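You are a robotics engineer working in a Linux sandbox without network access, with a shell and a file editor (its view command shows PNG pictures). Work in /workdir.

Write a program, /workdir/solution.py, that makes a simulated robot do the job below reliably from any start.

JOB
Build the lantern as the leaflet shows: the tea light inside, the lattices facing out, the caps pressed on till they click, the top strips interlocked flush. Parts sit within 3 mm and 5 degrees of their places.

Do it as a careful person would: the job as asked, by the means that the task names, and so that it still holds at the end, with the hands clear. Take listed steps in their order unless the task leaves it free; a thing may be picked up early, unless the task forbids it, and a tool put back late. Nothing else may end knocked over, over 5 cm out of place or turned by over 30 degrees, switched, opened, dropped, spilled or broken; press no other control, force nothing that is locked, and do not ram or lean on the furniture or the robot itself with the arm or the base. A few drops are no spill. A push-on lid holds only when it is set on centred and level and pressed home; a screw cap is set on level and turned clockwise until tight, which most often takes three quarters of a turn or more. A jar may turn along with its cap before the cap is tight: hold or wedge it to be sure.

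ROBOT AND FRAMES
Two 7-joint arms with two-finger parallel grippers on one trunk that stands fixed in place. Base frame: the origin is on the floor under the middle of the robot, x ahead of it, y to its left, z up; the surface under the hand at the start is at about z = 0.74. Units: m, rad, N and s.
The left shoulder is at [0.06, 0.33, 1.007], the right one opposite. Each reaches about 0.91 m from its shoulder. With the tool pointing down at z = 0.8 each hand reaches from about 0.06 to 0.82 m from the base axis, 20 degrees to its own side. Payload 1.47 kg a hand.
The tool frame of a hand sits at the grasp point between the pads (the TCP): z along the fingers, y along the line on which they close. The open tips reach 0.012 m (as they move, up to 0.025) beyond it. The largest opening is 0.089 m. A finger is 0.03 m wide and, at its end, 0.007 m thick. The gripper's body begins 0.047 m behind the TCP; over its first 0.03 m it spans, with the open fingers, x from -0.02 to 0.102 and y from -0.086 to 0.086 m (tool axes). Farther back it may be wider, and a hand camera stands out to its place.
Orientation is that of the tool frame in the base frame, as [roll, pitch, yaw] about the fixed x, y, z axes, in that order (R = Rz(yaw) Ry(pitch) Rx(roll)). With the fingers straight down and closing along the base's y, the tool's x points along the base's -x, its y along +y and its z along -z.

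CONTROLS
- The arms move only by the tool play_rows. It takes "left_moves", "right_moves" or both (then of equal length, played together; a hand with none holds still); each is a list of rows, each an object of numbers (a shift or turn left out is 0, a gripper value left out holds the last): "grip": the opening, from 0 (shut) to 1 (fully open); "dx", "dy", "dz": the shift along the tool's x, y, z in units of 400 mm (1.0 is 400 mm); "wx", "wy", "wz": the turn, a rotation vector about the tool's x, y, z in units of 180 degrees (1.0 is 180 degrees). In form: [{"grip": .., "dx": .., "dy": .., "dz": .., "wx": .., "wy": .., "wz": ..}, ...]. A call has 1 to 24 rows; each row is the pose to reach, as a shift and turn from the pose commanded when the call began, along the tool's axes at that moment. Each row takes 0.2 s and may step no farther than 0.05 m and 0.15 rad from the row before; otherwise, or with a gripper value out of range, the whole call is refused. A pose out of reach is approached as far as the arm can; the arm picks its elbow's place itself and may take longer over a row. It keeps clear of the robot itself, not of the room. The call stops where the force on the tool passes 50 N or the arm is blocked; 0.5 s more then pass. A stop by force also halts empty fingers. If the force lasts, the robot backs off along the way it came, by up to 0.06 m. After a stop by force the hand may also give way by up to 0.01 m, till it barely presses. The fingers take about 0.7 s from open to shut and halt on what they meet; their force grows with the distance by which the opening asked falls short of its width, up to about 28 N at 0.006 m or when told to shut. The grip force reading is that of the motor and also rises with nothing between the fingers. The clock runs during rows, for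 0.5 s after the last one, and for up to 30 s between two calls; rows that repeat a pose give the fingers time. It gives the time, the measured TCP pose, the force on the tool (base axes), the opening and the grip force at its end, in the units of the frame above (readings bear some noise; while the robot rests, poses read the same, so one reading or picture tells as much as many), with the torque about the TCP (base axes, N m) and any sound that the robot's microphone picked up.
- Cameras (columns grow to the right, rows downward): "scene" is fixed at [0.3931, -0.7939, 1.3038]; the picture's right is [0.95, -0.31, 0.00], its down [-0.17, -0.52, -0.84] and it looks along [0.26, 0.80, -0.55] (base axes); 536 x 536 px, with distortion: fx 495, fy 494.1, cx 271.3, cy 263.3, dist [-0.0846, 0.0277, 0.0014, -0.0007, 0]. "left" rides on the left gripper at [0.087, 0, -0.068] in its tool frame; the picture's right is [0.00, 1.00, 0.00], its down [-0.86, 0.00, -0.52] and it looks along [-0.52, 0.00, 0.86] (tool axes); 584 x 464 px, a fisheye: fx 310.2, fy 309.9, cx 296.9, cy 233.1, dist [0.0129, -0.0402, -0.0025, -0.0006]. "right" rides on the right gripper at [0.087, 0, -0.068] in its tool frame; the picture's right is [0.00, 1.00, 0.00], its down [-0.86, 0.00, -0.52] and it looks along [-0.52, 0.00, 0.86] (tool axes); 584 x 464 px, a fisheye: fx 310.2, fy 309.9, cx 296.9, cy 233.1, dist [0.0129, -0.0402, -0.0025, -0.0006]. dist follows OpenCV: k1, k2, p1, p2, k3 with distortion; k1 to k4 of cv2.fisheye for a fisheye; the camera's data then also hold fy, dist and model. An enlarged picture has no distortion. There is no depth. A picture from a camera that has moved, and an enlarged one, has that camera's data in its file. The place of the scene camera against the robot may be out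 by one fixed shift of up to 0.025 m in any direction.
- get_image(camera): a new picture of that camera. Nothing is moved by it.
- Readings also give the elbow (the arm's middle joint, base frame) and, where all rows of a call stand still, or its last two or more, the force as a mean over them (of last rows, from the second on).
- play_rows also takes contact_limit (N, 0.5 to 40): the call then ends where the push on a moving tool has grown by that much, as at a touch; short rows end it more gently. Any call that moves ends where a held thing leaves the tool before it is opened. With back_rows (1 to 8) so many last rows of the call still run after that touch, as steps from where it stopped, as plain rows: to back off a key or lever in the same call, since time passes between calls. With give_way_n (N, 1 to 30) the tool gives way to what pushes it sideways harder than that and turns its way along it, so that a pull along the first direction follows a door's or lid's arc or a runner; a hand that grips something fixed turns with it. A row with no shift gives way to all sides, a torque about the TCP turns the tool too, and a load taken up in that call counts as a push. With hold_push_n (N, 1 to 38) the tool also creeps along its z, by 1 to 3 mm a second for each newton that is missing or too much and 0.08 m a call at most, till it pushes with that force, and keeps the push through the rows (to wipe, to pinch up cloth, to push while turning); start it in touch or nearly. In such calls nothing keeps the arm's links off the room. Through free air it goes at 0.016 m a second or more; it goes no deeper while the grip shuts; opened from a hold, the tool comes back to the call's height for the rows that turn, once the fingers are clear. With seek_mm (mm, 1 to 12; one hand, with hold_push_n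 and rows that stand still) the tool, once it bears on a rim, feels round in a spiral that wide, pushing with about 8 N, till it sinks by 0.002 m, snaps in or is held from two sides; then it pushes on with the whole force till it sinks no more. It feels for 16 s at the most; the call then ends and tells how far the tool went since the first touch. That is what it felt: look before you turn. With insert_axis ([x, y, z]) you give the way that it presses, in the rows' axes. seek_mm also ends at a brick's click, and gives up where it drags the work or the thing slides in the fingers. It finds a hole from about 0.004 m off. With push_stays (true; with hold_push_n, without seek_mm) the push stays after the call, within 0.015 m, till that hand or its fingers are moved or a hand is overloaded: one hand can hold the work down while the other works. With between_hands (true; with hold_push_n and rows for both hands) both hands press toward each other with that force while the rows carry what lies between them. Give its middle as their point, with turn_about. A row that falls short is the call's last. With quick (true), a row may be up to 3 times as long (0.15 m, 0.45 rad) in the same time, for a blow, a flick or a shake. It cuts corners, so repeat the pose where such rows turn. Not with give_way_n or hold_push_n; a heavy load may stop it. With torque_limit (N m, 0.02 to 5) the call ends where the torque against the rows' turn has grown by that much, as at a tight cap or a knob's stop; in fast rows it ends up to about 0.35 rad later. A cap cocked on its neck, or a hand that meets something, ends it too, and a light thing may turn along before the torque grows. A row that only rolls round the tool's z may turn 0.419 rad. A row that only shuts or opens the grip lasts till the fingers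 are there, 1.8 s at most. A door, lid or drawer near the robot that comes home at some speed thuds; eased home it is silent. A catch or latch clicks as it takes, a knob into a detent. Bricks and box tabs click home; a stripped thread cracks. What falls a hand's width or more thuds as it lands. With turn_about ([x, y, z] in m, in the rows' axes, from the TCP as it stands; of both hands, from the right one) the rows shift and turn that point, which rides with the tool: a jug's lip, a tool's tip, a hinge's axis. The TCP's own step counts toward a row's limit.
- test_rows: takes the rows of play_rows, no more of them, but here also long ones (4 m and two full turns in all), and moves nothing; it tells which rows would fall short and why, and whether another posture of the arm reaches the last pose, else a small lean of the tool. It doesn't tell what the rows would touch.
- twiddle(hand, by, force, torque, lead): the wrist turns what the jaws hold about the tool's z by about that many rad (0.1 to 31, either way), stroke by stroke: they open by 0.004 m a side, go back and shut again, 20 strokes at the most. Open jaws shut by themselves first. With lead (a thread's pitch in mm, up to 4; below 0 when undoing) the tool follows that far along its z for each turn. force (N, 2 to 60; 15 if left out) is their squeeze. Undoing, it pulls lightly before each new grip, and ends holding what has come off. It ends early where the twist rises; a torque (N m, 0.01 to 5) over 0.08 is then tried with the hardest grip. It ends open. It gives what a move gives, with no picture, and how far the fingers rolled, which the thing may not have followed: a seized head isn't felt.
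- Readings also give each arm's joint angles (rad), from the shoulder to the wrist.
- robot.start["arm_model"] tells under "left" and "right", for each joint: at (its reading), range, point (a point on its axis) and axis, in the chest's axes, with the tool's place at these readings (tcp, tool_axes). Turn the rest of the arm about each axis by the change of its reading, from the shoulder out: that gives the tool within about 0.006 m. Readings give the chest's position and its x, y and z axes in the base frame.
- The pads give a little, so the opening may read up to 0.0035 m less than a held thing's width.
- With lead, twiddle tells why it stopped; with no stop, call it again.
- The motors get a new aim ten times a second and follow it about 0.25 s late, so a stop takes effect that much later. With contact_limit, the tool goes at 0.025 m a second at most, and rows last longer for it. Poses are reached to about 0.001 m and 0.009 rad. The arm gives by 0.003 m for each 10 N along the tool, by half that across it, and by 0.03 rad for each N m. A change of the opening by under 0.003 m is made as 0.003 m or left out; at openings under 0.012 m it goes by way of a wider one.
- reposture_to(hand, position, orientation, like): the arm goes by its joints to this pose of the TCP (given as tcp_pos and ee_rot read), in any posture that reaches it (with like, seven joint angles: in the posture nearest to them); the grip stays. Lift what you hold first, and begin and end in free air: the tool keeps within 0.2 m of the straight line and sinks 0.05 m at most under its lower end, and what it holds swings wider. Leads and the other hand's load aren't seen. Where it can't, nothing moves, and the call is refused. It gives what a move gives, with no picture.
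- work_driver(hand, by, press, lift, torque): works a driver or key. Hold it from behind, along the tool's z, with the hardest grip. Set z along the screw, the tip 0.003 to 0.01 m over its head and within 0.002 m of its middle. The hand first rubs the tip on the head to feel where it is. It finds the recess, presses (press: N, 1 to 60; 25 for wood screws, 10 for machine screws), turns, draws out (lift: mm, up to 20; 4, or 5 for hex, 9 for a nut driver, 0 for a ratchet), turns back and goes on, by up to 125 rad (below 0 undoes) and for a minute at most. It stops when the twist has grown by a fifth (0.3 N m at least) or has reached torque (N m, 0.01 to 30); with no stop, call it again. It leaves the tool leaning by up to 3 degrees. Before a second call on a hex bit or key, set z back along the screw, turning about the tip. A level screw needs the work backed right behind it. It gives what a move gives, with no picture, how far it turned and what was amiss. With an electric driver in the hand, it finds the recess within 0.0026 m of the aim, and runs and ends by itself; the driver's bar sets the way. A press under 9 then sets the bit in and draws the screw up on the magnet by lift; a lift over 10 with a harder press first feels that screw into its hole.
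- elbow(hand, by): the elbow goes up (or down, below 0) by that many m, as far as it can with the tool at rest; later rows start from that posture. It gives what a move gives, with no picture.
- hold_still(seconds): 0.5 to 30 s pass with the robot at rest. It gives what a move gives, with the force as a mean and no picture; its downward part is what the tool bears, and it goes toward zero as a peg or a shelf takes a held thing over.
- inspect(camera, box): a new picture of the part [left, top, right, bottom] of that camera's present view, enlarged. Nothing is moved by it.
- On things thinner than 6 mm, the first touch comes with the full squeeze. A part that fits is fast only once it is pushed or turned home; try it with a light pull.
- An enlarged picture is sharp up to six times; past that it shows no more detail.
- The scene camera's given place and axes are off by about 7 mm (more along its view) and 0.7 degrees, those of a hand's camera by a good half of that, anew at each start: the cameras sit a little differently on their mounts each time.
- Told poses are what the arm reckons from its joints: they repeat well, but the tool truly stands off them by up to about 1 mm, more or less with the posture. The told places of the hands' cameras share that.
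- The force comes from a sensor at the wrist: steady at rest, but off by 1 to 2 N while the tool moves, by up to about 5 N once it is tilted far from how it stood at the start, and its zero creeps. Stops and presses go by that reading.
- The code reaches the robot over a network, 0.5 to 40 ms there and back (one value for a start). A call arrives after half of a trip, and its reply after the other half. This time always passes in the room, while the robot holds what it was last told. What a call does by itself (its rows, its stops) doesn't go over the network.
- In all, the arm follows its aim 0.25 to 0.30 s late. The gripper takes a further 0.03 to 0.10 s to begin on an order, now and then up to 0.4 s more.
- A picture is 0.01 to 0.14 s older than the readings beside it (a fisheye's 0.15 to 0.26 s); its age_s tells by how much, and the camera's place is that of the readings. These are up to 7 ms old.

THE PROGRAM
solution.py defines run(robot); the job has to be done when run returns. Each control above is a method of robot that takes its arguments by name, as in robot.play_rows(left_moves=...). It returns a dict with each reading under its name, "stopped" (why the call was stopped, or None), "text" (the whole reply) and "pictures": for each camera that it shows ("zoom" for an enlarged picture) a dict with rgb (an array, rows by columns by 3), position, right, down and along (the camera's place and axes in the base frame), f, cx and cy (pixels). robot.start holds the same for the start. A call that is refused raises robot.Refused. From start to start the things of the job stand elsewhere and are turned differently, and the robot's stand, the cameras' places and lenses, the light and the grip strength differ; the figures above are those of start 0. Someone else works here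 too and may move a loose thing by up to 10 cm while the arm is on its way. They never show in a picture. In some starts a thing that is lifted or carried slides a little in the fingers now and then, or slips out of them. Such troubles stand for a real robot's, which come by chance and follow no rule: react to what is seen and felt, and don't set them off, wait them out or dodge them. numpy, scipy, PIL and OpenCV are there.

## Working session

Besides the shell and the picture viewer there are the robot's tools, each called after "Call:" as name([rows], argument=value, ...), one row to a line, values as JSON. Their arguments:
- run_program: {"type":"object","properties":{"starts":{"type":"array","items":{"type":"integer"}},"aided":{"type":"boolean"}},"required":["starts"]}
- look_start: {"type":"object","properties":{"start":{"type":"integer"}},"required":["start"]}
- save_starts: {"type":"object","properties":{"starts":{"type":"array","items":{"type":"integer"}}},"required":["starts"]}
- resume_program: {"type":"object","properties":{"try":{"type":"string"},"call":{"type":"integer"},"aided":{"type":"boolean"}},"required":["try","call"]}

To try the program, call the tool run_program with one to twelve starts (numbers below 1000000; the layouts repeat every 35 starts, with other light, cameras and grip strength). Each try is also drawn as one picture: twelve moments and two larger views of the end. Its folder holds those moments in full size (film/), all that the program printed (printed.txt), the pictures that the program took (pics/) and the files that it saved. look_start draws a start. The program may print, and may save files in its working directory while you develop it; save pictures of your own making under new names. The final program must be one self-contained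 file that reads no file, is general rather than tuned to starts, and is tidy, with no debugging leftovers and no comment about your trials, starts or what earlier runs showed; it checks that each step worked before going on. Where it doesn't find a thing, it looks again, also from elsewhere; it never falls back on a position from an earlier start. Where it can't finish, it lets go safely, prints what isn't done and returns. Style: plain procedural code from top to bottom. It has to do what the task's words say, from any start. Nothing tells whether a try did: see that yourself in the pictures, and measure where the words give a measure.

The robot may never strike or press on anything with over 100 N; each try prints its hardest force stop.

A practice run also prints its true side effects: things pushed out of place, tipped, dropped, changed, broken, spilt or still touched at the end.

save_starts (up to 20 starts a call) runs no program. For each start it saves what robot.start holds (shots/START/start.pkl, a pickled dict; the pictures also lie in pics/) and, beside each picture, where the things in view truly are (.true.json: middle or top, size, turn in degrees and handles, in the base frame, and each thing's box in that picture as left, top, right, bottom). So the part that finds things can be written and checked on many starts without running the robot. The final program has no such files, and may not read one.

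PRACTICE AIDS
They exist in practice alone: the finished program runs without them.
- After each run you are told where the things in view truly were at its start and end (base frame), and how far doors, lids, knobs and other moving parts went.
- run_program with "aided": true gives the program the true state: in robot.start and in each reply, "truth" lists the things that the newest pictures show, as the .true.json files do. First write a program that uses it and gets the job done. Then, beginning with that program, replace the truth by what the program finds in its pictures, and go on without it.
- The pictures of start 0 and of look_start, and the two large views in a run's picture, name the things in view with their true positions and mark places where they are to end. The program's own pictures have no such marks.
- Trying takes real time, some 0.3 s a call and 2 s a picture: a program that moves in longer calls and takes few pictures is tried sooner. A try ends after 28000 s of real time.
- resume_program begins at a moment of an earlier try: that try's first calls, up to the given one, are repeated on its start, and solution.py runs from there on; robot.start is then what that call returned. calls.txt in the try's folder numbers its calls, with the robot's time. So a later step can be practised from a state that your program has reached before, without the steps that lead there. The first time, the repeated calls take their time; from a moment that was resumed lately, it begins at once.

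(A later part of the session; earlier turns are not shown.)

```bash
cd /workdir && cat src/k_lost.py
```

```text
# ---------------------------------------------------------------- finding a part that has gone astray

COLOUR_LOW, COLOUR_STEP, COLOUR_BINS = np.array([-0.3, -1.0, -2.4]), np.array([0.04, 0.04, 0.2]), (40, 40, 20)
VOXEL = 4 * MM
OTHER_STRIP = {"lower strip": "upper strip", "upper strip": "lower strip"}
STRIP_OVER = pose(UP * 16 * MM, turn((np.pi, 0, 0)))


def sight_lines(picture):
    """The directions in which every second pixel looks."""
    rows, columns = np.indices(picture["rgb"].shape[:2])[:, ::2, ::2]
    offsets = np.dstack([columns - picture["cx"], rows - picture["cy"]])
    angles = np.linspace(0, 1.2, 200)
    radii = pixels(picture, np.c_[np.sin(angles), 0 * angles, np.cos(angles)])[:, 0] - picture["cx"]
    angle = np.interp(np.linalg.norm(offsets, axis=2), radii, angles)
    return np.dstack([unit(offsets) * np.sin(angle)[..., None], np.cos(angle)]) @ picture["camera"][:3, :3].T


def expected_view(picture):
    """What every second pixel should show, by all that is known: its distance, and a mask for each name of a thing."""
    eye, rays = picture["camera"][:3, 3], sight_lines(picture)
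    depth = (cell["table"] - eye[2]) / np.minimum(rays[..., 2], -0.01)
    labels = on_table(eye + depth[..., None] * rays, 0).astype(int)
    things = [(k, [B]) for k, B in enumerate(cell["fixtures"])] + [("hand", placed(np.eye(4), picture["screens"], 0.004))]
    things += [(part["kind"].split()[-1], solid(part)) for part in cell["parts"] if not part.get("lost")]
    names = ["beyond", "table"] + list({name: None for name, _ in things})
    for name, boxes in things:
        for T, half in boxes:
            way = T[:3, 3] - eye
            cone = rays @ way > np.sqrt(way @ way - half @ half) if way @ way > half @ half else np.ones_like(depth, bool)
            hits = ray_hits(eye, rays[cone], T, half)
            labels[cone] = np.where(hits < depth[cone], names.index(name), labels[cone])
            depth[cone] = np.minimum(hits, depth[cone])
    return depth, {name: labels == k for k, name in enumerate(names) if name != "hand"}


def colour_bins(picture):
    bins = np.clip((tints(picture)[::2, ::2, [0, 2, 3]] - COLOUR_LOW) / COLOUR_STEP, 0, np.array(COLOUR_BINS) - 1)
    return np.ravel_multi_index(np.moveaxis(bins.astype(int), -1, 0), COLOUR_BINS)


def learn_colours(pictures):
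    """For each name of a thing, how common each colour is on it."""
    counts = {}
    for picture in pictures:
        bins = colour_bins(picture)
        for name, mask in expected_view(picture)[1].items():
            counts[name] = counts.get(name, 0) + np.bincount(bins[ndimage.binary_erosion(mask)], minlength=np.prod(COLOUR_BINS))
    return {name: ndimage.gaussian_filter(count.reshape(COLOUR_BINS) / max(count.sum(), 1), (0.8, 0.8, 1.6)).ravel()
            for name, count in counts.items()}


def evidence(kind, pictures, points):
    """For points in space, from 1 if all pictures show this kind's colours there in place of the expected ones, to -1.
    The colours of the latest survey are expected too (the racks' emptied holes), if the part is too small to have tinged them."""
    own, latest = cell["colours"][kind.split()[-1]] + 5e-5, cell["latest colours"] if kind in SMALL else {}
    total, count = np.zeros(points.shape[:-1]), np.zeros(points.shape[:-1])
    for picture in pictures:
        (depth, masks), bins = expected_view(picture), colour_bins(picture)
        votes, counted = np.zeros(depth.shape), np.zeros(depth.shape)
        for name, mask in masks.items():
            usual = (cell["colours"][name] + latest.get(name, cell["colours"][name])) / 2
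            vote = np.clip(np.log(own[bins] / (usual[bins] + 2e-5)) / 2.5, -1, 1)
            inner = ndimage.binary_erosion(mask, iterations=2)
            votes += np.where(inner, vote, np.minimum(vote, 0.2)) * mask
            counted += mask * (0.3 if name == "beyond" else 1.0)
        votes *= np.where(votes < 0, 2, 1)
        for slab in (slice(k, k + 10) for k in range(0, len(points), 10)):
            local = apply(inverse(picture["camera"]), points[slab])
            uv = pixels(picture, local)
            shown = inside(picture, uv) & (local[..., 2] > 0.45 * np.linalg.norm(local, axis=-1))
            column, row = np.round(uv[shown] / 2).astype(int).T
            distance = np.linalg.norm(local[shown], axis=1)
            weight = counted[row, column] * (distance < depth[row, column]) * (0.3 / distance) ** 2
            total[slab][shown] += weight * votes[row, column]
            count[slab][shown] += weight
    return np.maximum((total - 0.2) / (count + 0.5), -1)


def grid(low, high, step):
    return np.stack(np.meshgrid(*(np.arange(a, b, step) for a, b in zip(low, high)), indexing="ij"), axis=-1)


def middle_of(kind):
    points = corners(SHAPES[kind]["boxes"])
    return (points.min(axis=0) + points.max(axis=0)) / 2


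def size_of(kind):
    """How far a part reaches from its middle."""
    return np.linalg.norm(corners(SHAPES[kind]["boxes"]) - middle_of(kind), axis=1).max()


def body_points(kind, count=120):
    """Points spread through a part's solid, about its middle."""
    boxes, random = SHAPES[kind]["boxes"], np.random.default_rng(0)
    volumes = np.array([half.prod() for _, half in boxes])
    chosen = random.choice(len(boxes), count, p=volumes / volumes.sum())
    return np.array([apply(boxes[k][0], boxes[k][1] * np.sin(random.uniform(-2, 2, 3))) for k in chosen]) - middle_of(kind)


def likely_spots(part, pictures):
    """The middles of the lumps of this part's colours that nothing accounts for, the likeliest first."""
    ground = map_points(cell["table"])[cell["area"]]
    points = grid(ground.min(axis=0) + UP * 0.003, ground.max(axis=0) + UP * 0.21, 1.5 * VOXEL)
    signs = evidence(part["kind"], pictures, points) * on_table(points, 0)
    labels, count = ndimage.label(signs > 0.25, np.ones((3, 3, 3)))
    index = np.arange(count) + 1
    spots = points[0, 0, 0] + 1.5 * VOXEL * np.reshape(ndimage.center_of_mass(signs, labels, index), (-1, 3))
    worth = np.sqrt(ndimage.sum(signs - 0.2, labels, index)) / (0.3 + np.linalg.norm(spots[:, :2] - part["pose"][:2, 3], axis=1))
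    print("  spots", spots[np.argsort(-worth)[:3]].round(3).tolist(), np.sort(worth)[::-1][:3])
    return spots[np.argsort(-worth)]


def likely_poses(kind, pictures, spot):
    """How well a part can fill what the pictures show near the spot, and the poses that do so: different ones of any
    slant, the best first, and then the best for each way in which it can rest on the table."""
    body, size, random = body_points(kind), size_of(kind), np.random.default_rng(0)
    step = min(VOXEL, size / 10)
    points = grid(spot - 1.5 * size - 0.02, spot + 1.5 * size + 0.02, step)
    signs = np.where(points[..., 2] < cell["table"], -1, evidence(kind, pictures, points))

    def filling(middles, turns):
        at = (middles[:, None] + body @ turns.transpose(0, 2, 1) - points[0, 0, 0]) / step
        return ndimage.map_coordinates(signs, np.moveaxis(at, -1, 0), order=1, cval=-1).mean(axis=1)

    def climb(middles, turns, shifts, swings, counts):
        scores = filling(middles, turns)
        for count, scale in zip(counts, (0.25, 0.15, 0.08, 0.04)):
            best = np.argsort(-scores)[:count]
            middles, turns, scores = middles[best], turns[best], scores[best]
            for _ in range(15):
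                moved = middles + 0.6 * scale * size * random.normal(size=(count, 3)) * shifts
                turned = turn(scale * random.normal(size=(count, 3)) * swings) @ turns
                new = filling(moved, turned)
                better = new > scores
                middles[better], turns[better], scores[better] = moved[better], turned[better], new[better]
        return [(scores[k], pose(middles[k] - turns[k] @ middle_of(kind), turns[k])) for k in np.argsort(-scores)]

    chance = np.maximum(ndimage.gaussian_filter(signs, 1).ravel(), 0) ** 2 + 1e-9
    middles = random.choice(points.reshape(-1, 3), 6000, p=chance / chance.sum())
    turns = Rotation.from_quat(random.normal(size=(6000, 4))).as_matrix()
    slanted, poses = climb(middles, turns, 1, 1, (1500, 600, 400, 300)), []
    top = slanted[0][0]
    for score, T in slanted:
        if score > top - 0.4 * max(top, 0.3) and len(poses) < 40 and all(np.linalg.norm(T[:3, 2] - other[:3, 2]) > 0.35 for other in poses):
            poses.append(T)
    for up in [UP, (1, 0, 0)] + [(0, 1, 0)] * (kind == "panel" or kind.endswith("strip")):
        rest = laid(kind, np.eye(4), np.array(up))
        lying = np.c_[middles[:1000, :2], np.full(1000, apply(rest, middle_of(kind))[2])]
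        poses.append(climb(lying, turn(UP * random.uniform(0, 7, (1000, 1))) @ rest[:3, :3], 1 - UP, UP, (100, 60, 30, 20))[0][1])
    print("  filling", top.round(2), len(poses))
    return top, poses


def poses_on_base(pictures):
    """Poses in which a post may lie on the base, where its colour does not give it away: those whose edges show best."""
    middle, found = apply(the_base()["pose"], UP * 0.022), []
    shifts = grid((-0.072, -0.072, 0), (0.073, 0.073, 0.001), 0.004).reshape(-1, 3) @ the_base()["pose"][:3, :3].T
    for yaw in np.arange(72) * 5 * DEG:
        T = shifted(resting("post", turn(UP * yaw) @ turn((0, np.pi / 2, 0)), middle[:2]), UP * 0.022)
        scores = np.zeros(len(shifts))
        for picture in pictures:
            points, normals, weights = (values[::3] for values in visible_edges(picture, SHAPES["post"], T, []))
            if len(points):
                scores += edge_values(picture, 0, project(picture, apply(T, points) + shifts[:, None]), normals) @ weights / weights.sum()
        found += [(scores[k], shifted(T, shifts[k])) for k in np.argsort(-scores)[:40]]
    poses = []
    for _, T in sorted(found, key=lambda guess: -guess[0]):
        if (len(poses) < 20 and not any(near(T, other, 0.008, 6 * DEG) for other in poses)
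                and gaps([T], SHAPES["post"]["boxes"], obstacles())[0] > -0.004):
            poses.append(T)
    return poses


def turned_over(kind, T):
    """Poses that fill nearly the same room as T."""
    quarters = {"post": [(0, 0, spin) for spin in (0.25, 0.5, 0.75, 1, 2, 3)] + [(2, 0, 0)], "panel": [(0, 1, 0)], "frame": [(2, 0, 0)]}.get(kind, [(2, 0, 0)])
    quarters += [(1, 0, 0), (-1, 0, 0)] * kind.endswith("strip")
    return [T @ pose(middle_of(kind), turn(np.array(quarter) * np.pi / 2)) @ pose(-middle_of(kind)) for quarter in quarters]


def fit_views(part, guess, pictures, search, level_only=False):
    """Fit a part that may lie in any way to several pictures in turn. Returns its pose and mean match."""
    kind, T, matches = part["kind"], guess, []
    swing = np.clip(0.12 / size_of(kind), 2, 8)
    spread = np.array([2, 2, 0.8, 0.15, 0.15, swing] if level_only else [2, 2, 2, swing, swing, 0.01 if kind in ROUND else swing])
    for scale, picture in itertools.product((1, 0.4), pictures):
        pivot = pose(apply(T, middle_of(kind)), None if level_only else T[:3, :3])
        T, match = fit_shape(picture, SHAPES[kind], T, scale * spread, screens_for(picture, part), pivot, search and scale == 1)
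        matches.append(match)
    return T, np.mean(sorted(matches[len(pictures):])[-3:])


def hole_seen(T, pictures):
    """From 1 if the pictures show a dark hole where a cap at T has it, to -1 if they show none; 0 if it is turned away."""
    circle = np.array([(np.cos(angle), np.sin(angle), 0) for angle in np.arange(12) * np.pi / 6]) * MM
    votes = []
    for picture in pictures:
        if dot(unit(picture["camera"][:3, 3] - T[:3, 3]), T[:3, 2]) < -0.4:
            colours = from_above(picture, picture["rgb"], apply(T, np.array([3 * circle, 7.3 * circle])), 0)
            hole, rim = np.log(np.median(colours.mean(axis=2), axis=1) + 8)
            votes.append(np.clip((rim - hole - 0.2) / 0.2, -1, 1))
    return np.mean(votes or [0])


def best_pose(part, guesses, pictures):
    """The pose that matches the pictures best, from among the guesses, their look-alikes and the rests near them; with its
    worth. A pose counts for less if it sinks into things, floats or is another part's, and for more if it lies squarely."""
    kind, others = part["kind"], obstacles(part)
    supports = [B for B in others if not any(B is sheet for sheet in cell["leaflet"])]
    taken = [apply(other["pose"], middle_of(other["kind"])) for other in cell["parts"]
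             if other is not part and not other.get("lost") and other["kind"].split()[-1] == kind.split()[-1]]

    def worth(fit):
        T, match = fit
        sunk = cell["table"] - corners(placed(T, SHAPES[kind]["boxes"]))[:, 2].min()
        afloat = gaps([T], SHAPES[kind]["boxes"], supports)[0]
        buried = -gaps([T], SHAPES[kind]["boxes"], others)[0] * (abs(T[2, 2]) < 0.98)
        twin = any(np.linalg.norm(apply(T, middle_of(kind)) - middle) < min(0.1 * size_of(kind) + 0.002, 0.006) for middle in taken)
        match += 0.15 * hole_seen(T, pictures) if kind == "cap" else 0
        return match - 40 * max(sunk - 0.003, afloat - 0.004, 0.4 * (buried - 0.006), 0) - twin + 0.05 * (settled(kind, T) is not T)

    fits = sorted((fit_views(part, T, pictures, False) for T in guesses), key=worth, reverse=True)
    fits += [fit_views(part, T, pictures, True) for T in [T for T, _ in fits[:3]] + guesses[:3]]
    rests = [nearest_rest(kind, T) for T, _ in sorted(fits, key=worth, reverse=True)[:3]]
    fits += [fit_views(part, T, pictures, True, True) for T in rests + [T for T in guesses[-3:] if settled(kind, T) is not T]]
    best = max(fits, key=worth)
    for _ in range(3):
        before, best = best, max([best] + [fit_views(part, T, pictures, True) for T in turned_over(kind, best[0])], key=worth)
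        if worth(best) < worth(before) + 0.02:
            break
    print("  fits", np.sort([worth(fit) for fit in fits])[::-1][:8], round(worth(best), 2))
    return best[0], worth(best)


def resting(kind, rotation, at=(0, 0)):
    """The pose of a part that rests on the table, turned like that, with its middle over that place."""
    lowest = (corners(SHAPES[kind]["boxes"]) @ rotation[2]).min()
    return pose(np.r_[at - (rotation @ middle_of(kind))[:2], cell["table"] - lowest], rotation)


def laid(kind, T, up):
    """The pose of a part at T that is let down on the table with this direction of its own upward."""
    up = T[:3, :3] @ up
    return resting(kind, turn(unit(np.cross(up, UP)) * np.arccos(np.clip(up[2], -1, 1))) @ T[:3, :3], apply(T, middle_of(kind))[:2])


def nearest_rest(kind, T):
    ups = np.array([UP, unit(T[2, :3] * (1, 1, 0))]) if kind in ROUND else np.r_[np.eye(3), -np.eye(3)]
    return laid(kind, T, ups[np.argmax(ups @ T[2, :3])])


def settled(kind, T):
    """T, made exact if the part lies squarely on the table."""
    exact, points = nearest_rest(kind, T), corners(SHAPES[kind]["boxes"])
    return exact if np.linalg.norm(apply(exact, points) - apply(T, points), axis=1).max() < 2.7 * MM else T


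def head_up(kind, T):
    """A panel is alike at both ends: of its two poses, the one that has the top end higher."""
    return T @ pose(2 * middle_of(kind), turn((0, np.pi, 0))) if kind == "panel" and T[2, 2] < 0 else T


def upright(part):
    return part["pose"][2, 2] > np.cos(0.3 * DEG)


def study(part, guess, surveyed=()):
    """Look from all sides at where the part may be. Returns the worth of its likeliest pose there, that pose and the pictures."""
    kind, spot, close = part["kind"], apply(guess, middle_of(part["kind"])), []
    part.update(lost=False, pose=guess)
    for way in np.arange(4) * np.pi / 2 + cell["surveys"]:
        try:
            hand = view_from(spot, 0.2 + 0.6 * size_of(kind), (0.6 * np.cos(way), 0.6 * np.sin(way), -1))
            close.append(look(hand, corners([(pose(spot), np.array([1, 1, 0.3]) * (size_of(kind) + 0.035))])))
        except Trouble as trouble:
            print("Trouble:", trouble)
    part["lost"] = True
    if len(close) < 2:
        return 0.0, part["pose"], close
    guesses = [guess] + likely_poses(kind, close + list(surveyed), spot)[1]
    if kind == "post" and np.linalg.norm(spot - the_base()["pose"][:3, 3]) < 0.14:
        guesses[2:2] = poses_on_base(close)
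    T, worth = best_pose(part, guesses, close)
    for picture in close:
        trace(picture, SHAPES[kind], screens_for(picture, part), T, T, worth, None)
    return worth, T, close


def adopt(part, worth, T, close, surveyed=()):
    """Take it that the part lies as study() has found, if that is sure enough; and tell its sides apart."""
    if worth < 0.72:
        return
    kind, T = part["kind"], head_up(part["kind"], T)
    if kind.endswith("strip") and T[2, 2] < -0.5:
        part["kind"], T = OTHER_STRIP[kind], T @ STRIP_OVER
    part.pop("notches", None)
    part.update(lost=False, pose=settled(kind, T))
    if kind == "post":
        tell_grooves(part, close)
    if kind == "panel":
        tell_lattice(part, close + showing(part, surveyed))
    print("found", part["kind"], round(worth, 2), apply(part["pose"], middle_of(kind)).round(4).tolist(), part["pose"][2, :3], part["pose"] is T)


def examine(part):
    """Find how a part lies that has been moved; it counts as lost if it is not about where it should be."""
    adopt(part, *study(part, part["pose"]))


def ground_cells(boxes, margin):
    """The map's cells under the boxes."""
    cells = np.zeros(MAP_SIZE, np.uint8)
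    for B in boxes:
        at = np.round((corners(placed(np.eye(4), [B], margin))[:, :2] - MAP_CORNER) / MAP_STEP).astype(np.int32)
        cv2.fillConvexPoly(cells, cv2.convexHull(at[:, ::-1].copy()), 1)
    return cells > 0


def find_lantern(pictures):
    """Find the base anew by its footprint."""
    base, occupied = the_base(), occupancy(pictures, cell["table"] + 7 * MM) * cell["area"]
    loose = [B for part in cell["parts"] if not part.get("lost") and "seat" not in part for B in solid(part)]
    occupied[ground_cells(cell["fixtures"] + loose, 4 * MM) & (occupied > -0.5)] = 0
    T = take_footprint(occupied, "base", 0.55)
    if T is None:
        raise Trouble("the base is not to be found")
    turned = yaw_of(inverse(base["pose"]) @ T)
    move_lantern(T @ level(0, 0, 0, wrap(turned, np.pi / 2) - turned))
    base["lost"] = False


def find_part(part, pictures):
    """Look closely at the places where the survey's pictures show something like the part, and at the base for a post."""
    kind, last_known, best = part["kind"], part["pose"], (0.0, part["pose"], [])
    fillings = [likely_poses(kind, pictures, spot) for spot in likely_spots(part, pictures)[:4]]
    guesses = [fillings[k][1][0] for k in np.argsort([0.2 * rank - filling for rank, (filling, _) in enumerate(fillings)])]
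    if kind == "post":
        guesses.insert(1, shifted(resting(kind, turn((0, np.pi / 2, 0)), the_base()["pose"][:2, 3]), UP * 0.022))
    for guess in guesses:
        best = max(best, study(part, guess, pictures), key=lambda finding: finding[0])
        if best[0] > 0.9:
            break
    adopt(part, *best, pictures)
    if part["lost"]:
        part["pose"] = last_known
        raise Trouble("the %s is not to be found" % kind)


def find_again():
    """Survey the table anew for the parts that are not where they were."""
    pictures = survey()
    for part in cell["parts"]:
        points = apply(part["pose"], body_points(part["kind"]) + middle_of(part["kind"]))[None]
        bare = np.array([from_above(picture, tints(picture)[..., 1], points, -1)[0] for picture in pictures]) > 0.03
        if "seat" not in part and (bare.sum(axis=0) >= 2).mean() > 0.4:
            part["lost"] = True
    if the_base().get("lost"):
        find_lantern(pictures)
    cell["latest colours"] = learn_colours(pictures)
    for part in [part for part in cell["parts"] if part.get("lost")]:
        find_part(part, pictures)
```

```bash
cd /workdir && cp solution.py tmp/final_054.py && cp -r src tmp/src_v11 && md5sum solution.py && grep -c "trace\|x_main" solution.py
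```

```text
83ac6a3485cf03b33227257233f82d0f  solution.py
0
```

Call:
run_program(starts=[449,450,453,420,422,423,424,425,427,428,431,433])

```text
start 449: the program ran to its end; ended at 747 s after 435 calls; force stops 0; side effects: none; picture: runs/054_start449/film.png
truly, at the start (base frame, m): lantern base middle [0.644, 0.083, 0.751], turned 158.0 degrees; battery tea light middle [0.377, -0.094, 0.76], turned -170.0 degrees; grooved post middle [0.47, -0.07, 0.826], turned 180.0 degrees; lattice panel middle [0.48, 0.28, 0.806], turned -90.0 degrees; notched strip middle [0.516, -0.291, 0.748], turned -84.0 degrees; grooved post middle [0.535, -0.07, 0.826], turned 90.0 degrees; lattice panel middle [0.54, 0.28, 0.806], turned -90.0 degrees; notched strip middle [0.789, -0.195, 0.748], turned 115.0 degrees; grooved post middle [0.6, -0.07, 0.826], turned 90.0 degrees; lattice panel middle [0.6, 0.28, 0.806], turned -90.0 degrees; notched strip middle [0.57, -0.184, 0.748], turned -83.0 degrees; grooved post middle [0.665, -0.07, 0.826], turned 180.0 degrees; lattice panel middle [0.66, 0.28, 0.806], turned -90.0 degrees; notched strip middle [0.643, -0.185, 0.748], turned -67.0 degrees; lantern top frame middle [0.573, 0.478, 0.747], turned -91.0 degrees; cherry cap middle [0.407, -0.409, 0.749], turned -58.0 degrees
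truly, at the end (base frame, m): lantern base middle [0.552, 0.074, 0.751], turned 157.0 degrees; battery tea light middle [0.552, 0.075, 0.776], turned 137.0 degrees; grooved post middle [0.523, 0.146, 0.83], turned -113.0 degrees; lattice panel middle [0.604, 0.053, 0.824], turned 67.0 degrees; notched strip middle [0.545, 0.055, 0.901], turned -22.0 degrees; grooved post middle [0.625, 0.104, 0.83], turned 157.0 degrees; lattice panel middle [0.574, 0.125, 0.824], turned 157.0 degrees; notched strip middle [0.561, 0.094, 0.901], turned 157.0 degrees; grooved post middle [0.582, 0.002, 0.83], turned 67.0 degrees; lattice panel middle [0.532, 0.024, 0.824], turned -23.0 degrees; notched strip middle [0.572, 0.066, 0.901], turned 68.0 degrees; grooved post middle [0.481, 0.045, 0.83], turned -23.0 degrees; lattice panel middle [0.502, 0.096, 0.824], turned -113.0 degrees; notched strip middle [0.534, 0.083, 0.901], turned 67.0 degrees; lantern top frame middle [0.553, 0.074, 0.894], turned 157.0 degrees; cherry cap middle [0.582, 0.002, 0.911], turned -19.0 degrees
The lantern is built.

start 450: the program ran to its end; ended at 833 s after 496 calls; force stops 0; side effects: none; picture: runs/054_start450/film.png
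truly, at the start (base frame, m): lantern base middle [0.675, 0.038, 0.751], turned -24.0 degrees; battery tea light middle [0.487, 0.087, 0.76], turned -47.0 degrees; grooved post middle [0.52, -0.12, 0.826], turned -180.0 degrees; lattice panel middle [0.53, 0.23, 0.806], turned -90.0 degrees; notched strip middle [0.428, -0.09, 0.748], turned 66.0 degrees; grooved post middle [0.585, -0.12, 0.826], turned 90.0 degrees; lattice panel middle [0.59, 0.23, 0.806], turned -90.0 degrees; notched strip middle [0.498, -0.314, 0.748], turned -176.0 degrees; grooved post middle [0.65, -0.12, 0.826], turned 90.0 degrees; lattice panel middle [0.65, 0.23, 0.806], turned -90.0 degrees; notched strip middle [0.617, -0.218, 0.748], turned -89.0 degrees; grooved post middle [0.715, -0.12, 0.826], turned -180.0 degrees; lattice panel middle [0.71, 0.23, 0.806], turned -90.0 degrees; notched strip middle [0.807, -0.227, 0.748], turned -57.0 degrees; lantern top frame middle [0.535, 0.405, 0.747], turned -90.0 degrees; cherry cap middle [0.808, -0.318, 0.749], turned -152.0 degrees
truly, at the end (base frame, m): lantern base middle [0.547, 0.043, 0.751], turned -22.0 degrees; battery tea light middle [0.546, 0.043, 0.776], turned -99.0 degrees; grooved post middle [0.619, 0.073, 0.83], turned 158.0 degrees; lattice panel middle [0.598, 0.022, 0.824], turned 68.0 degrees; notched strip middle [0.554, 0.063, 0.901], turned 158.0 degrees; grooved post middle [0.475, 0.013, 0.83], turned -22.0 degrees; lattice panel middle [0.568, 0.094, 0.824], turned 158.0 degrees; notched strip middle [0.539, 0.024, 0.901], turned 158.0 degrees; grooved post middle [0.577, -0.029, 0.83], turned 68.0 degrees; lattice panel middle [0.526, -0.008, 0.824], turned -22.0 degrees; notched strip middle [0.527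, 0.051, 0.901], turned -112.0 degrees; grooved post middle [0.517, 0.114, 0.83], turned -112.0 degrees; lattice panel middle [0.496, 0.064, 0.824], turned -112.0 degrees; notched strip middle [0.566, 0.035, 0.901], turned -112.0 degrees; lantern top frame middle [0.547, 0.043, 0.894], turned -112.0 degrees; cherry cap middle [0.475, 0.013, 0.911], turned -173.0 degrees
The lantern is built.

start 453: the program ran to its end; ended at 699 s after 418 calls; force stops 0; side effects: none; picture: runs/054_start453/film.png
truly, at the start (base frame, m): lantern base middle [0.518, 0.192, 0.751], turned 125.0 degrees; battery tea light middle [0.355, 0.493, 0.76], turned 13.0 degrees; grooved post middle [0.42, 0.03, 0.826], turned -180.0 degrees; lattice panel middle [0.43, 0.38, 0.806], turned -90.0 degrees; notched strip middle [0.722, -0.072, 0.748], turned 49.0 degrees; grooved post middle [0.485, 0.03, 0.826], turned 90.0 degrees; lattice panel middle [0.49, 0.38, 0.806], turned -90.0 degrees; notched strip middle [0.408, -0.184, 0.748], turned -169.0 degrees; grooved post middle [0.55, 0.03, 0.826], turned 90.0 degrees; lattice panel middle [0.55, 0.38, 0.806], turned -90.0 degrees; notched strip middle [0.473, -0.07, 0.748], turned -96.0 degrees; grooved post middle [0.615, 0.03, 0.826], turned -180.0 degrees; lattice panel middle [0.61, 0.38, 0.806], turned -90.0 degrees; notched strip middle [0.56, -0.075, 0.748], turned -61.0 degrees; lantern top frame middle [0.604, 0.558, 0.747], turned -112.0 degrees; cherry cap middle [0.387, -0.047, 0.749], turned 163.0 degrees
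truly, at the end (base frame, m): lantern base middle [0.44, 0.18, 0.751], turned 124.0 degrees; battery tea light middle [0.44, 0.18, 0.776], turned -42.0 degrees; grooved post middle [0.454, 0.256, 0.83], turned -146.0 degrees; lattice panel middle [0.486, 0.21, 0.824], turned 124.0 degrees; notched strip middle [0.452, 0.162, 0.901], turned 34.0 degrees; grooved post middle [0.364, 0.194, 0.83], turned -56.0 degrees; lattice panel middle [0.409, 0.225, 0.824], turned -146.0 degrees; notched strip middle [0.428, 0.197, 0.901], turned -146.0 degrees; grooved post middle [0.426, 0.103, 0.83], turned 34.0 degrees; lattice panel middle [0.472, 0.134, 0.824], turned 35.0 degrees; notched strip middle [0.458, 0.191, 0.901], turned -56.0 degrees; grooved post middle [0.517, 0.165, 0.83], turned 124.0 degrees; lattice panel middle [0.395, 0.148, 0.824], turned -56.0 degrees; notched strip middle [0.423, 0.167, 0.901], turned -56.0 degrees; lantern top frame middle [0.44, 0.179, 0.894], turned -146.0 degrees; cherry cap middle [0.454, 0.256, 0.911], turned 166.0 degrees
The lantern is built.

start 420: the program ran to its end; ended at 737 s after 455 calls; force stops 0; side effects: none; picture: runs/054_start420/film.png
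truly, at the start (base frame, m): lantern base middle [0.615, 0.077, 0.751], turned -153.0 degrees; battery tea light middle [0.455, 0.028, 0.76], turned -34.0 degrees; grooved post middle [0.47, -0.07, 0.826], turned -180.0 degrees; lattice panel middle [0.48, 0.28, 0.806], turned -90.0 degrees; notched strip middle [0.853, -0.219, 0.748], turned 20.0 degrees; grooved post middle [0.535, -0.07, 0.826], turned 90.0 degrees; lattice panel middle [0.54, 0.28, 0.806], turned -90.0 degrees; notched strip middle [0.398, -0.373, 0.748], turned 131.0 degrees; grooved post middle [0.6, -0.07, 0.826], turned 90.0 degrees; lattice panel middle [0.6, 0.28, 0.806], turned -90.0 degrees; notched strip middle [0.59, -0.237, 0.748], turned -105.0 degrees; grooved post middle [0.665, -0.07, 0.826], turned -180.0 degrees; lattice panel middle [0.66, 0.28, 0.806], turned -90.0 degrees; notched strip middle [0.513, -0.232, 0.748], turned -97.0 degrees; lantern top frame middle [0.616, 0.46, 0.747], turned 167.0 degrees; cherry cap middle [0.478, -0.121, 0.749], turned -89.0 degrees
truly, at the end (base frame, m): lantern base middle [0.546, 0.09, 0.751], turned -152.0 degrees; battery tea light middle [0.546, 0.09, 0.776], turned -37.0 degrees; grooved post middle [0.568, 0.164, 0.83], turned -152.0 degrees; lattice panel middle [0.572, 0.041, 0.824], turned 28.0 degrees; notched strip middle [0.528, 0.079, 0.901], turned 118.0 degrees; grooved post middle [0.62, 0.067, 0.83], turned 118.0 degrees; lattice panel middle [0.595, 0.115, 0.824], turned 118.0 degrees; notched strip middle [0.565, 0.1, 0.901], turned 118.0 degrees; grooved post middle [0.523, 0.015, 0.83], turned 28.0 degrees; lattice panel middle [0.52, 0.138, 0.824], turned -152.0 degrees; notched strip middle [0.557, 0.071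, 0.901], turned -151.0 degrees; grooved post middle [0.471, 0.112, 0.83], turned -62.0 degrees; lattice panel middle [0.498, 0.063, 0.824], turned -62.0 degrees; notched strip middle [0.537, 0.108, 0.901], turned -152.0 degrees; lantern top frame middle [0.546, 0.09, 0.894], turned 118.0 degrees; cherry cap middle [0.568, 0.164, 0.911], turned 62.0 degrees
The lantern is built.

start 422: the program ran to its end; ended at 735 s after 428 calls; force stops 0; side effects: none; picture: runs/054_start422/film.png
truly, at the start (base frame, m): 
truly, at the end (base frame, m): lantern base middle [0.459, 0.177, 0.751], turned -89.0 degrees; battery tea light middle [0.46, 0.177, 0.776], turned -78.0 degrees; grooved post middle [0.403, 0.23, 0.83], turned -89.0 degrees; lattice panel middle [0.514, 0.178, 0.824], turned 92.0 degrees; notched strip middle [0.461, 0.156, 0.901], turned -178.0 degrees; grooved post middle [0.513, 0.233, 0.83], turned -179.0 degrees; lattice panel middle [0.458, 0.232, 0.824], turned -178.0 degrees; notched strip middle [0.459, 0.198, 0.901], turned -178.0 degrees; grooved post middle [0.406, 0.121, 0.83], turned 1.0 degrees; lattice panel middle [0.461, 0.122, 0.824], turned 2.0 degrees; notched strip middle [0.439, 0.176, 0.901], turned -89.0 degrees; grooved post middle [0.516, 0.123, 0.83], turned 91.0 degrees; lattice panel middle [0.404, 0.175, 0.824], turned -89.0 degrees; notched strip middle [0.481, 0.178, 0.901], turned 91.0 degrees; lantern top frame middle [0.46, 0.177, 0.894], turned -89.0 degrees; cherry cap middle [0.406, 0.121, 0.911], turned 122.0 degrees
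The lantern is built.

start 423: the program ran to its end; ended at 723 s after 423 calls; force stops 0; side effects: none; picture: runs/054_start423/film.png
truly, at the start (base frame, m): 
truly, at the end (base frame, m): lantern base middle [0.549, 0.04, 0.751], turned 94.0 degrees; battery tea light middle [0.549, 0.04, 0.776], turned -134.0 degrees; grooved post middle [0.601, 0.098, 0.83], turned -176.0 degrees; lattice panel middle [0.604, 0.043, 0.824], turned 93.0 degrees; notched strip middle [0.57, 0.042, 0.901], turned 93.0 degrees; grooved post middle [0.497, -0.018, 0.83], turned 3.0 degrees; lattice panel middle [0.553, -0.015, 0.824], turned 4.0 degrees; notched strip middle [0.528, 0.039, 0.901], turned -87.0 degrees; grooved post middle [0.607, -0.011, 0.83], turned 93.0 degrees; lattice panel middle [0.546, 0.096, 0.824], turned -177.0 degrees; notched strip middle [0.548, 0.062, 0.901], turned 4.0 degrees; grooved post middle [0.491, 0.092, 0.83], turned -87.0 degrees; lattice panel middle [0.494, 0.036, 0.824], turned -87.0 degrees; notched strip middle [0.55, 0.019, 0.901], turned -177.0 degrees; lantern top frame middle [0.549, 0.04, 0.894], turned 93.0 degrees; cherry cap middle [0.601, 0.098, 0.911], turned -104.0 degrees
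The lantern is built.

start 424: the program ran to its end; ended at 724 s after 436 calls; force stops 0; side effects: none; picture: runs/054_start424/film.png
truly, at the start (base frame, m): 
truly, at the end (base frame, m): lantern base middle [0.515, 0.12, 0.751], turned 72.0 degrees; battery tea light middle [0.515, 0.12, 0.776], turned 134.0 degrees; grooved post middle [0.584, 0.154, 0.83], turned 162.0 degrees; lattice panel middle [0.532, 0.171, 0.824], turned 162.0 degrees; notched strip middle [0.521, 0.14, 0.901], turned -18.0 degrees; grooved post middle [0.445, 0.085, 0.83], turned -18.0 degrees; lattice panel middle [0.567, 0.102, 0.824], turned 72.0 degrees; notched strip middle [0.509, 0.1, 0.901], turned -18.0 degrees; grooved post middle [0.549, 0.05, 0.83], turned 72.0 degrees; lattice panel middle [0.462, 0.137, 0.824], turned -109.0 degrees; notched strip middle [0.495, 0.126, 0.901], turned -108.0 degrees; grooved post middle [0.48, 0.189, 0.83], turned -108.0 degrees; lattice panel middle [0.498, 0.067, 0.824], turned -18.0 degrees; notched strip middle [0.535, 0.113, 0.901], turned -108.0 degrees; lantern top frame middle [0.515, 0.12, 0.894], turned 162.0 degrees; cherry cap middle [0.55, 0.05, 0.911], turned 171.0 degrees
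The lantern is built.

start 425: the program ran to its end; ended at 1031 s after 530 calls; force stops 0; side effects: none; picture: runs/054_start425/film.png
truly, at the start (base frame, m): 
truly, at the end (base frame, m): lantern base middle [0.554, 0.067, 0.751], turned -105.0 degrees; battery tea light middle [0.554, 0.068, 0.776], turned 168.0 degrees; grooved post middle [0.621, 0.106, 0.83], turned 165.0 degrees; lattice panel middle [0.607, 0.053, 0.824], turned 75.0 degrees; notched strip middle [0.534, 0.072, 0.901], turned 76.0 degrees; grooved post middle [0.594, 0.0, 0.83], turned 75.0 degrees; lattice panel middle [0.569, 0.121, 0.824], turned 165.0 degrees; notched strip middle [0.575, 0.062, 0.901], turned 76.0 degrees; grooved post middle [0.487, 0.028, 0.83], turned -15.0 degrees; lattice panel middle [0.541, 0.014, 0.824], turned -15.0 degrees; notched strip middle [0.56, 0.087, 0.901], turned 166.0 degrees; grooved post middle [0.515, 0.134, 0.83], turned -105.0 degrees; lattice panel middle [0.501, 0.081, 0.824], turned -105.0 degrees; notched strip middle [0.549, 0.047, 0.901], turned 165.0 degrees; lantern top frame middle [0.555, 0.067, 0.894], turned -15.0 degrees; cherry cap middle [0.594, 0.0, 0.911], turned 177.0 degrees
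Trouble: the light is not in the fingers
Trouble: the frame is not in the fingers
The lantern is built.

start 427: the program ran to its end; ended at 836 s after 494 calls; force stops 0; side effects: none; picture: runs/054_start427/film.png
truly, at the start (base frame, m): 
truly, at the end (base frame, m): lantern base middle [0.519, 0.115, 0.751], turned -106.0 degrees; battery tea light middle [0.52, 0.116, 0.776], turned 57.0 degrees; grooved post middle [0.587, 0.154, 0.83], turned 164.0 degrees; lattice panel middle [0.573, 0.101, 0.824], turned 74.0 degrees; notched strip middle [0.525, 0.136, 0.901], turned -16.0 degrees; grooved post middle [0.452, 0.077, 0.83], turned -16.0 degrees; lattice panel middle [0.535, 0.169, 0.824], turned 164.0 degrees; notched strip middle [0.514, 0.096, 0.901], turned 164.0 degrees; grooved post middle [0.558, 0.048, 0.83], turned 74.0 degrees; lattice panel middle [0.466, 0.13, 0.824], turned -106.0 degrees; notched strip middle [0.54, 0.11, 0.901], turned -106.0 degrees; grooved post middle [0.481, 0.183, 0.83], turned -106.0 degrees; lattice panel middle [0.505, 0.063, 0.824], turned -16.0 degrees; notched strip middle [0.5, 0.122, 0.901], turned -106.0 degrees; lantern top frame middle [0.52, 0.116, 0.894], turned -106.0 degrees; cherry cap middle [0.481, 0.183, 0.911], turned 164.0 degrees
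The lantern is built.

start 428: the program ran to its end; ended at 746 s after 427 calls; force stops 0; side effects: none; picture: runs/054_start428/film.png
truly, at the start (base frame, m): lantern base middle [0.598, 0.05, 0.751], turned 14.0 degrees; battery tea light middle [0.355, 0.248, 0.76], turned 169.0 degrees; grooved post middle [0.42, -0.12, 0.826], turned -180.0 degrees; lattice panel middle [0.43, 0.23, 0.806], turned -90.0 degrees; notched strip middle [0.451, 0.095, 0.748], turned 120.0 degrees; grooved post middle [0.485, -0.12, 0.826], turned 90.0 degrees; lattice panel middle [0.49, 0.23, 0.806], turned -90.0 degrees; notched strip middle [0.428, -0.263, 0.748], turned 81.0 degrees; grooved post middle [0.55, -0.12, 0.826], turned 90.0 degrees; lattice panel middle [0.55, 0.23, 0.806], turned -90.0 degrees; notched strip middle [0.524, -0.239, 0.748], turned -62.0 degrees; grooved post middle [0.615, -0.12, 0.826], turned -180.0 degrees; lattice panel middle [0.61, 0.23, 0.806], turned -90.0 degrees; notched strip middle [0.582, -0.245, 0.748], turned -87.0 degrees; lantern top frame middle [0.596, 0.432, 0.747], turned -99.0 degrees; cherry cap middle [0.398, -0.354, 0.749], turned -96.0 degrees
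truly, at the end (base frame, m): lantern base middle [0.552, 0.05, 0.751], turned 19.0 degrees; battery tea light middle [0.552, 0.05, 0.776], turned 128.0 degrees; grooved post middle [0.587, 0.12, 0.83], turned -161.0 degrees; lattice panel middle [0.604, 0.067, 0.824], turned 108.0 degrees; notched strip middle [0.572, 0.057, 0.901], turned 108.0 degrees; grooved post middle [0.622, 0.015, 0.83], turned 110.0 degrees; lattice panel middle [0.57, -0.002, 0.824], turned 18.0 degrees; notched strip middle [0.532, 0.043, 0.901], turned 108.0 degrees; grooved post middle [0.517, -0.02, 0.83], turned 19.0 degrees; lattice panel middle [0.535, 0.103, 0.824], turned -161.0 degrees; notched strip middle [0.546, 0.07, 0.901], turned 18.0 degrees; grooved post middle [0.482, 0.085, 0.83], turned -72.0 degrees; lattice panel middle [0.5, 0.032, 0.824], turned -72.0 degrees; notched strip middle [0.559, 0.03, 0.901], turned 18.0 degrees; lantern top frame middle [0.552, 0.05, 0.894], turned -162.0 degrees; cherry cap middle [0.587, 0.12, 0.911], turned 43.0 degrees
The lantern is built.

start 431: the program ran to its end; ended at 697 s after 412 calls; force stops 0; side effects: none; picture: runs/054_start431/film.png
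truly, at the start (base frame, m): 
truly, at the end (base frame, m): lantern base middle [0.468, 0.158, 0.751], turned 98.0 degrees; battery tea light middle [0.468, 0.158, 0.776], turned 19.0 degrees; grooved post middle [0.516, 0.22, 0.83], turned -172.0 degrees; lattice panel middle [0.523, 0.165, 0.824], turned 97.0 degrees; notched strip middle [0.489, 0.161, 0.901], turned -82.0 degrees; grooved post middle [0.422, 0.096, 0.83], turned 8.0 degrees; lattice panel middle [0.462, 0.213, 0.824], turned -172.0 degrees; notched strip middle [0.448, 0.155, 0.901], turned 98.0 degrees; grooved post middle [0.531, 0.111, 0.83], turned 98.0 degrees; lattice panel middle [0.477, 0.104, 0.824], turned 8.0 degrees; notched strip middle [0.465, 0.179, 0.901], turned -172.0 degrees; grooved post middle [0.407, 0.205, 0.83], turned -82.0 degrees; lattice panel middle [0.414, 0.15, 0.824], turned -82.0 degrees; notched strip middle [0.472, 0.138, 0.901], turned 8.0 degrees; lantern top frame middle [0.469, 0.158, 0.894], turned 98.0 degrees; cherry cap middle [0.422, 0.096, 0.911], turned 125.0 degrees
The lantern is built.

start 433: the program ran to its end; ended at 720 s after 430 calls; force stops 0; side effects: none; picture: runs/054_start433/film.png
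truly, at the start (base frame, m): 
truly, at the end (base frame, m): lantern base middle [0.511, 0.12, 0.751], turned -59.0 degrees; battery tea light middle [0.511, 0.12, 0.776], turned 102.0 degrees; grooved post middle [0.53, 0.195, 0.83], turned -149.0 degrees; lattice panel middle [0.559, 0.148, 0.824], turned 121.0 degrees; notched strip middle [0.493, 0.109, 0.901], turned -58.0 degrees; grooved post middle [0.493, 0.044, 0.83], turned 31.0 degrees; lattice panel middle [0.483, 0.167, 0.824], turned -149.0 degrees; notched strip middle [0.529, 0.131, 0.901], turned -58.0 degrees; grooved post middle [0.587, 0.102, 0.83], turned 121.0 degrees; lattice panel middle [0.54, 0.073, 0.824], turned 32.0 degrees; notched strip middle [0.522, 0.102, 0.901], turned 32.0 degrees; grooved post middle [0.435, 0.138, 0.83], turned -59.0 degrees; lattice panel middle [0.464, 0.091, 0.824], turned -59.0 degrees; notched strip middle [0.5, 0.138, 0.901], turned -149.0 degrees; lantern top frame middle [0.511, 0.12, 0.894], turned -59.0 degrees; cherry cap middle [0.435, 0.138, 0.911], turned -90.0 degrees
The lantern is built.
```

```bash
cd /workdir; cat runs/054_start425/printed.txt; head -3 runs/054_start425/calls.txt | cut -c1-300; grep -n -i "held thing\|left the\|thud" runs/054_start425/calls.txt | cut -c1-300; cat tmp/calls.py | head -30
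```

```text
Trouble: the light is not in the fingers
Trouble: the frame is not in the fingers
The lantern is built.
1 4.5 s play_rows
2 8.1 s play_rows
3 12.6 s play_rows
import pickle,sys,numpy as np
L=pickle.load(open(f'runs/{sys.argv[1]}/log.pkl','rb'))
a0=int(sys.argv[2]); b0=int(sys.argv[3]) if len(sys.argv)>3 else len(L)
for i in range(a0%len(L),b0):
    n,a,q=L[i]
    if n=='play_rows':
        h='left' if 'left_moves' in a else 'right'; r=a[h+'_moves'][-1]
        print(i,h[0],len(a[h+'_moves']),a.get('contact_limit',''),[round(r[k]*(400 if k[0]=='d' else 180),1) for k in ('dx','dy','dz','wx','wy','wz')],q[h+'_tcp_pos'],q[h+'_ee_rot'],'F',q[h+'_contact_force'],'w',q[h+'_width'],q[h+'_joint angles'] if '-j' in sys.argv[0:1] or len(sys.argv)>4 else '',[l[:150] for l in q['text'].split('\n') if not l.startswith(('right_','chest','left_','time','left joints','right joints'))] or '')
    else: print(i,n,a)
```

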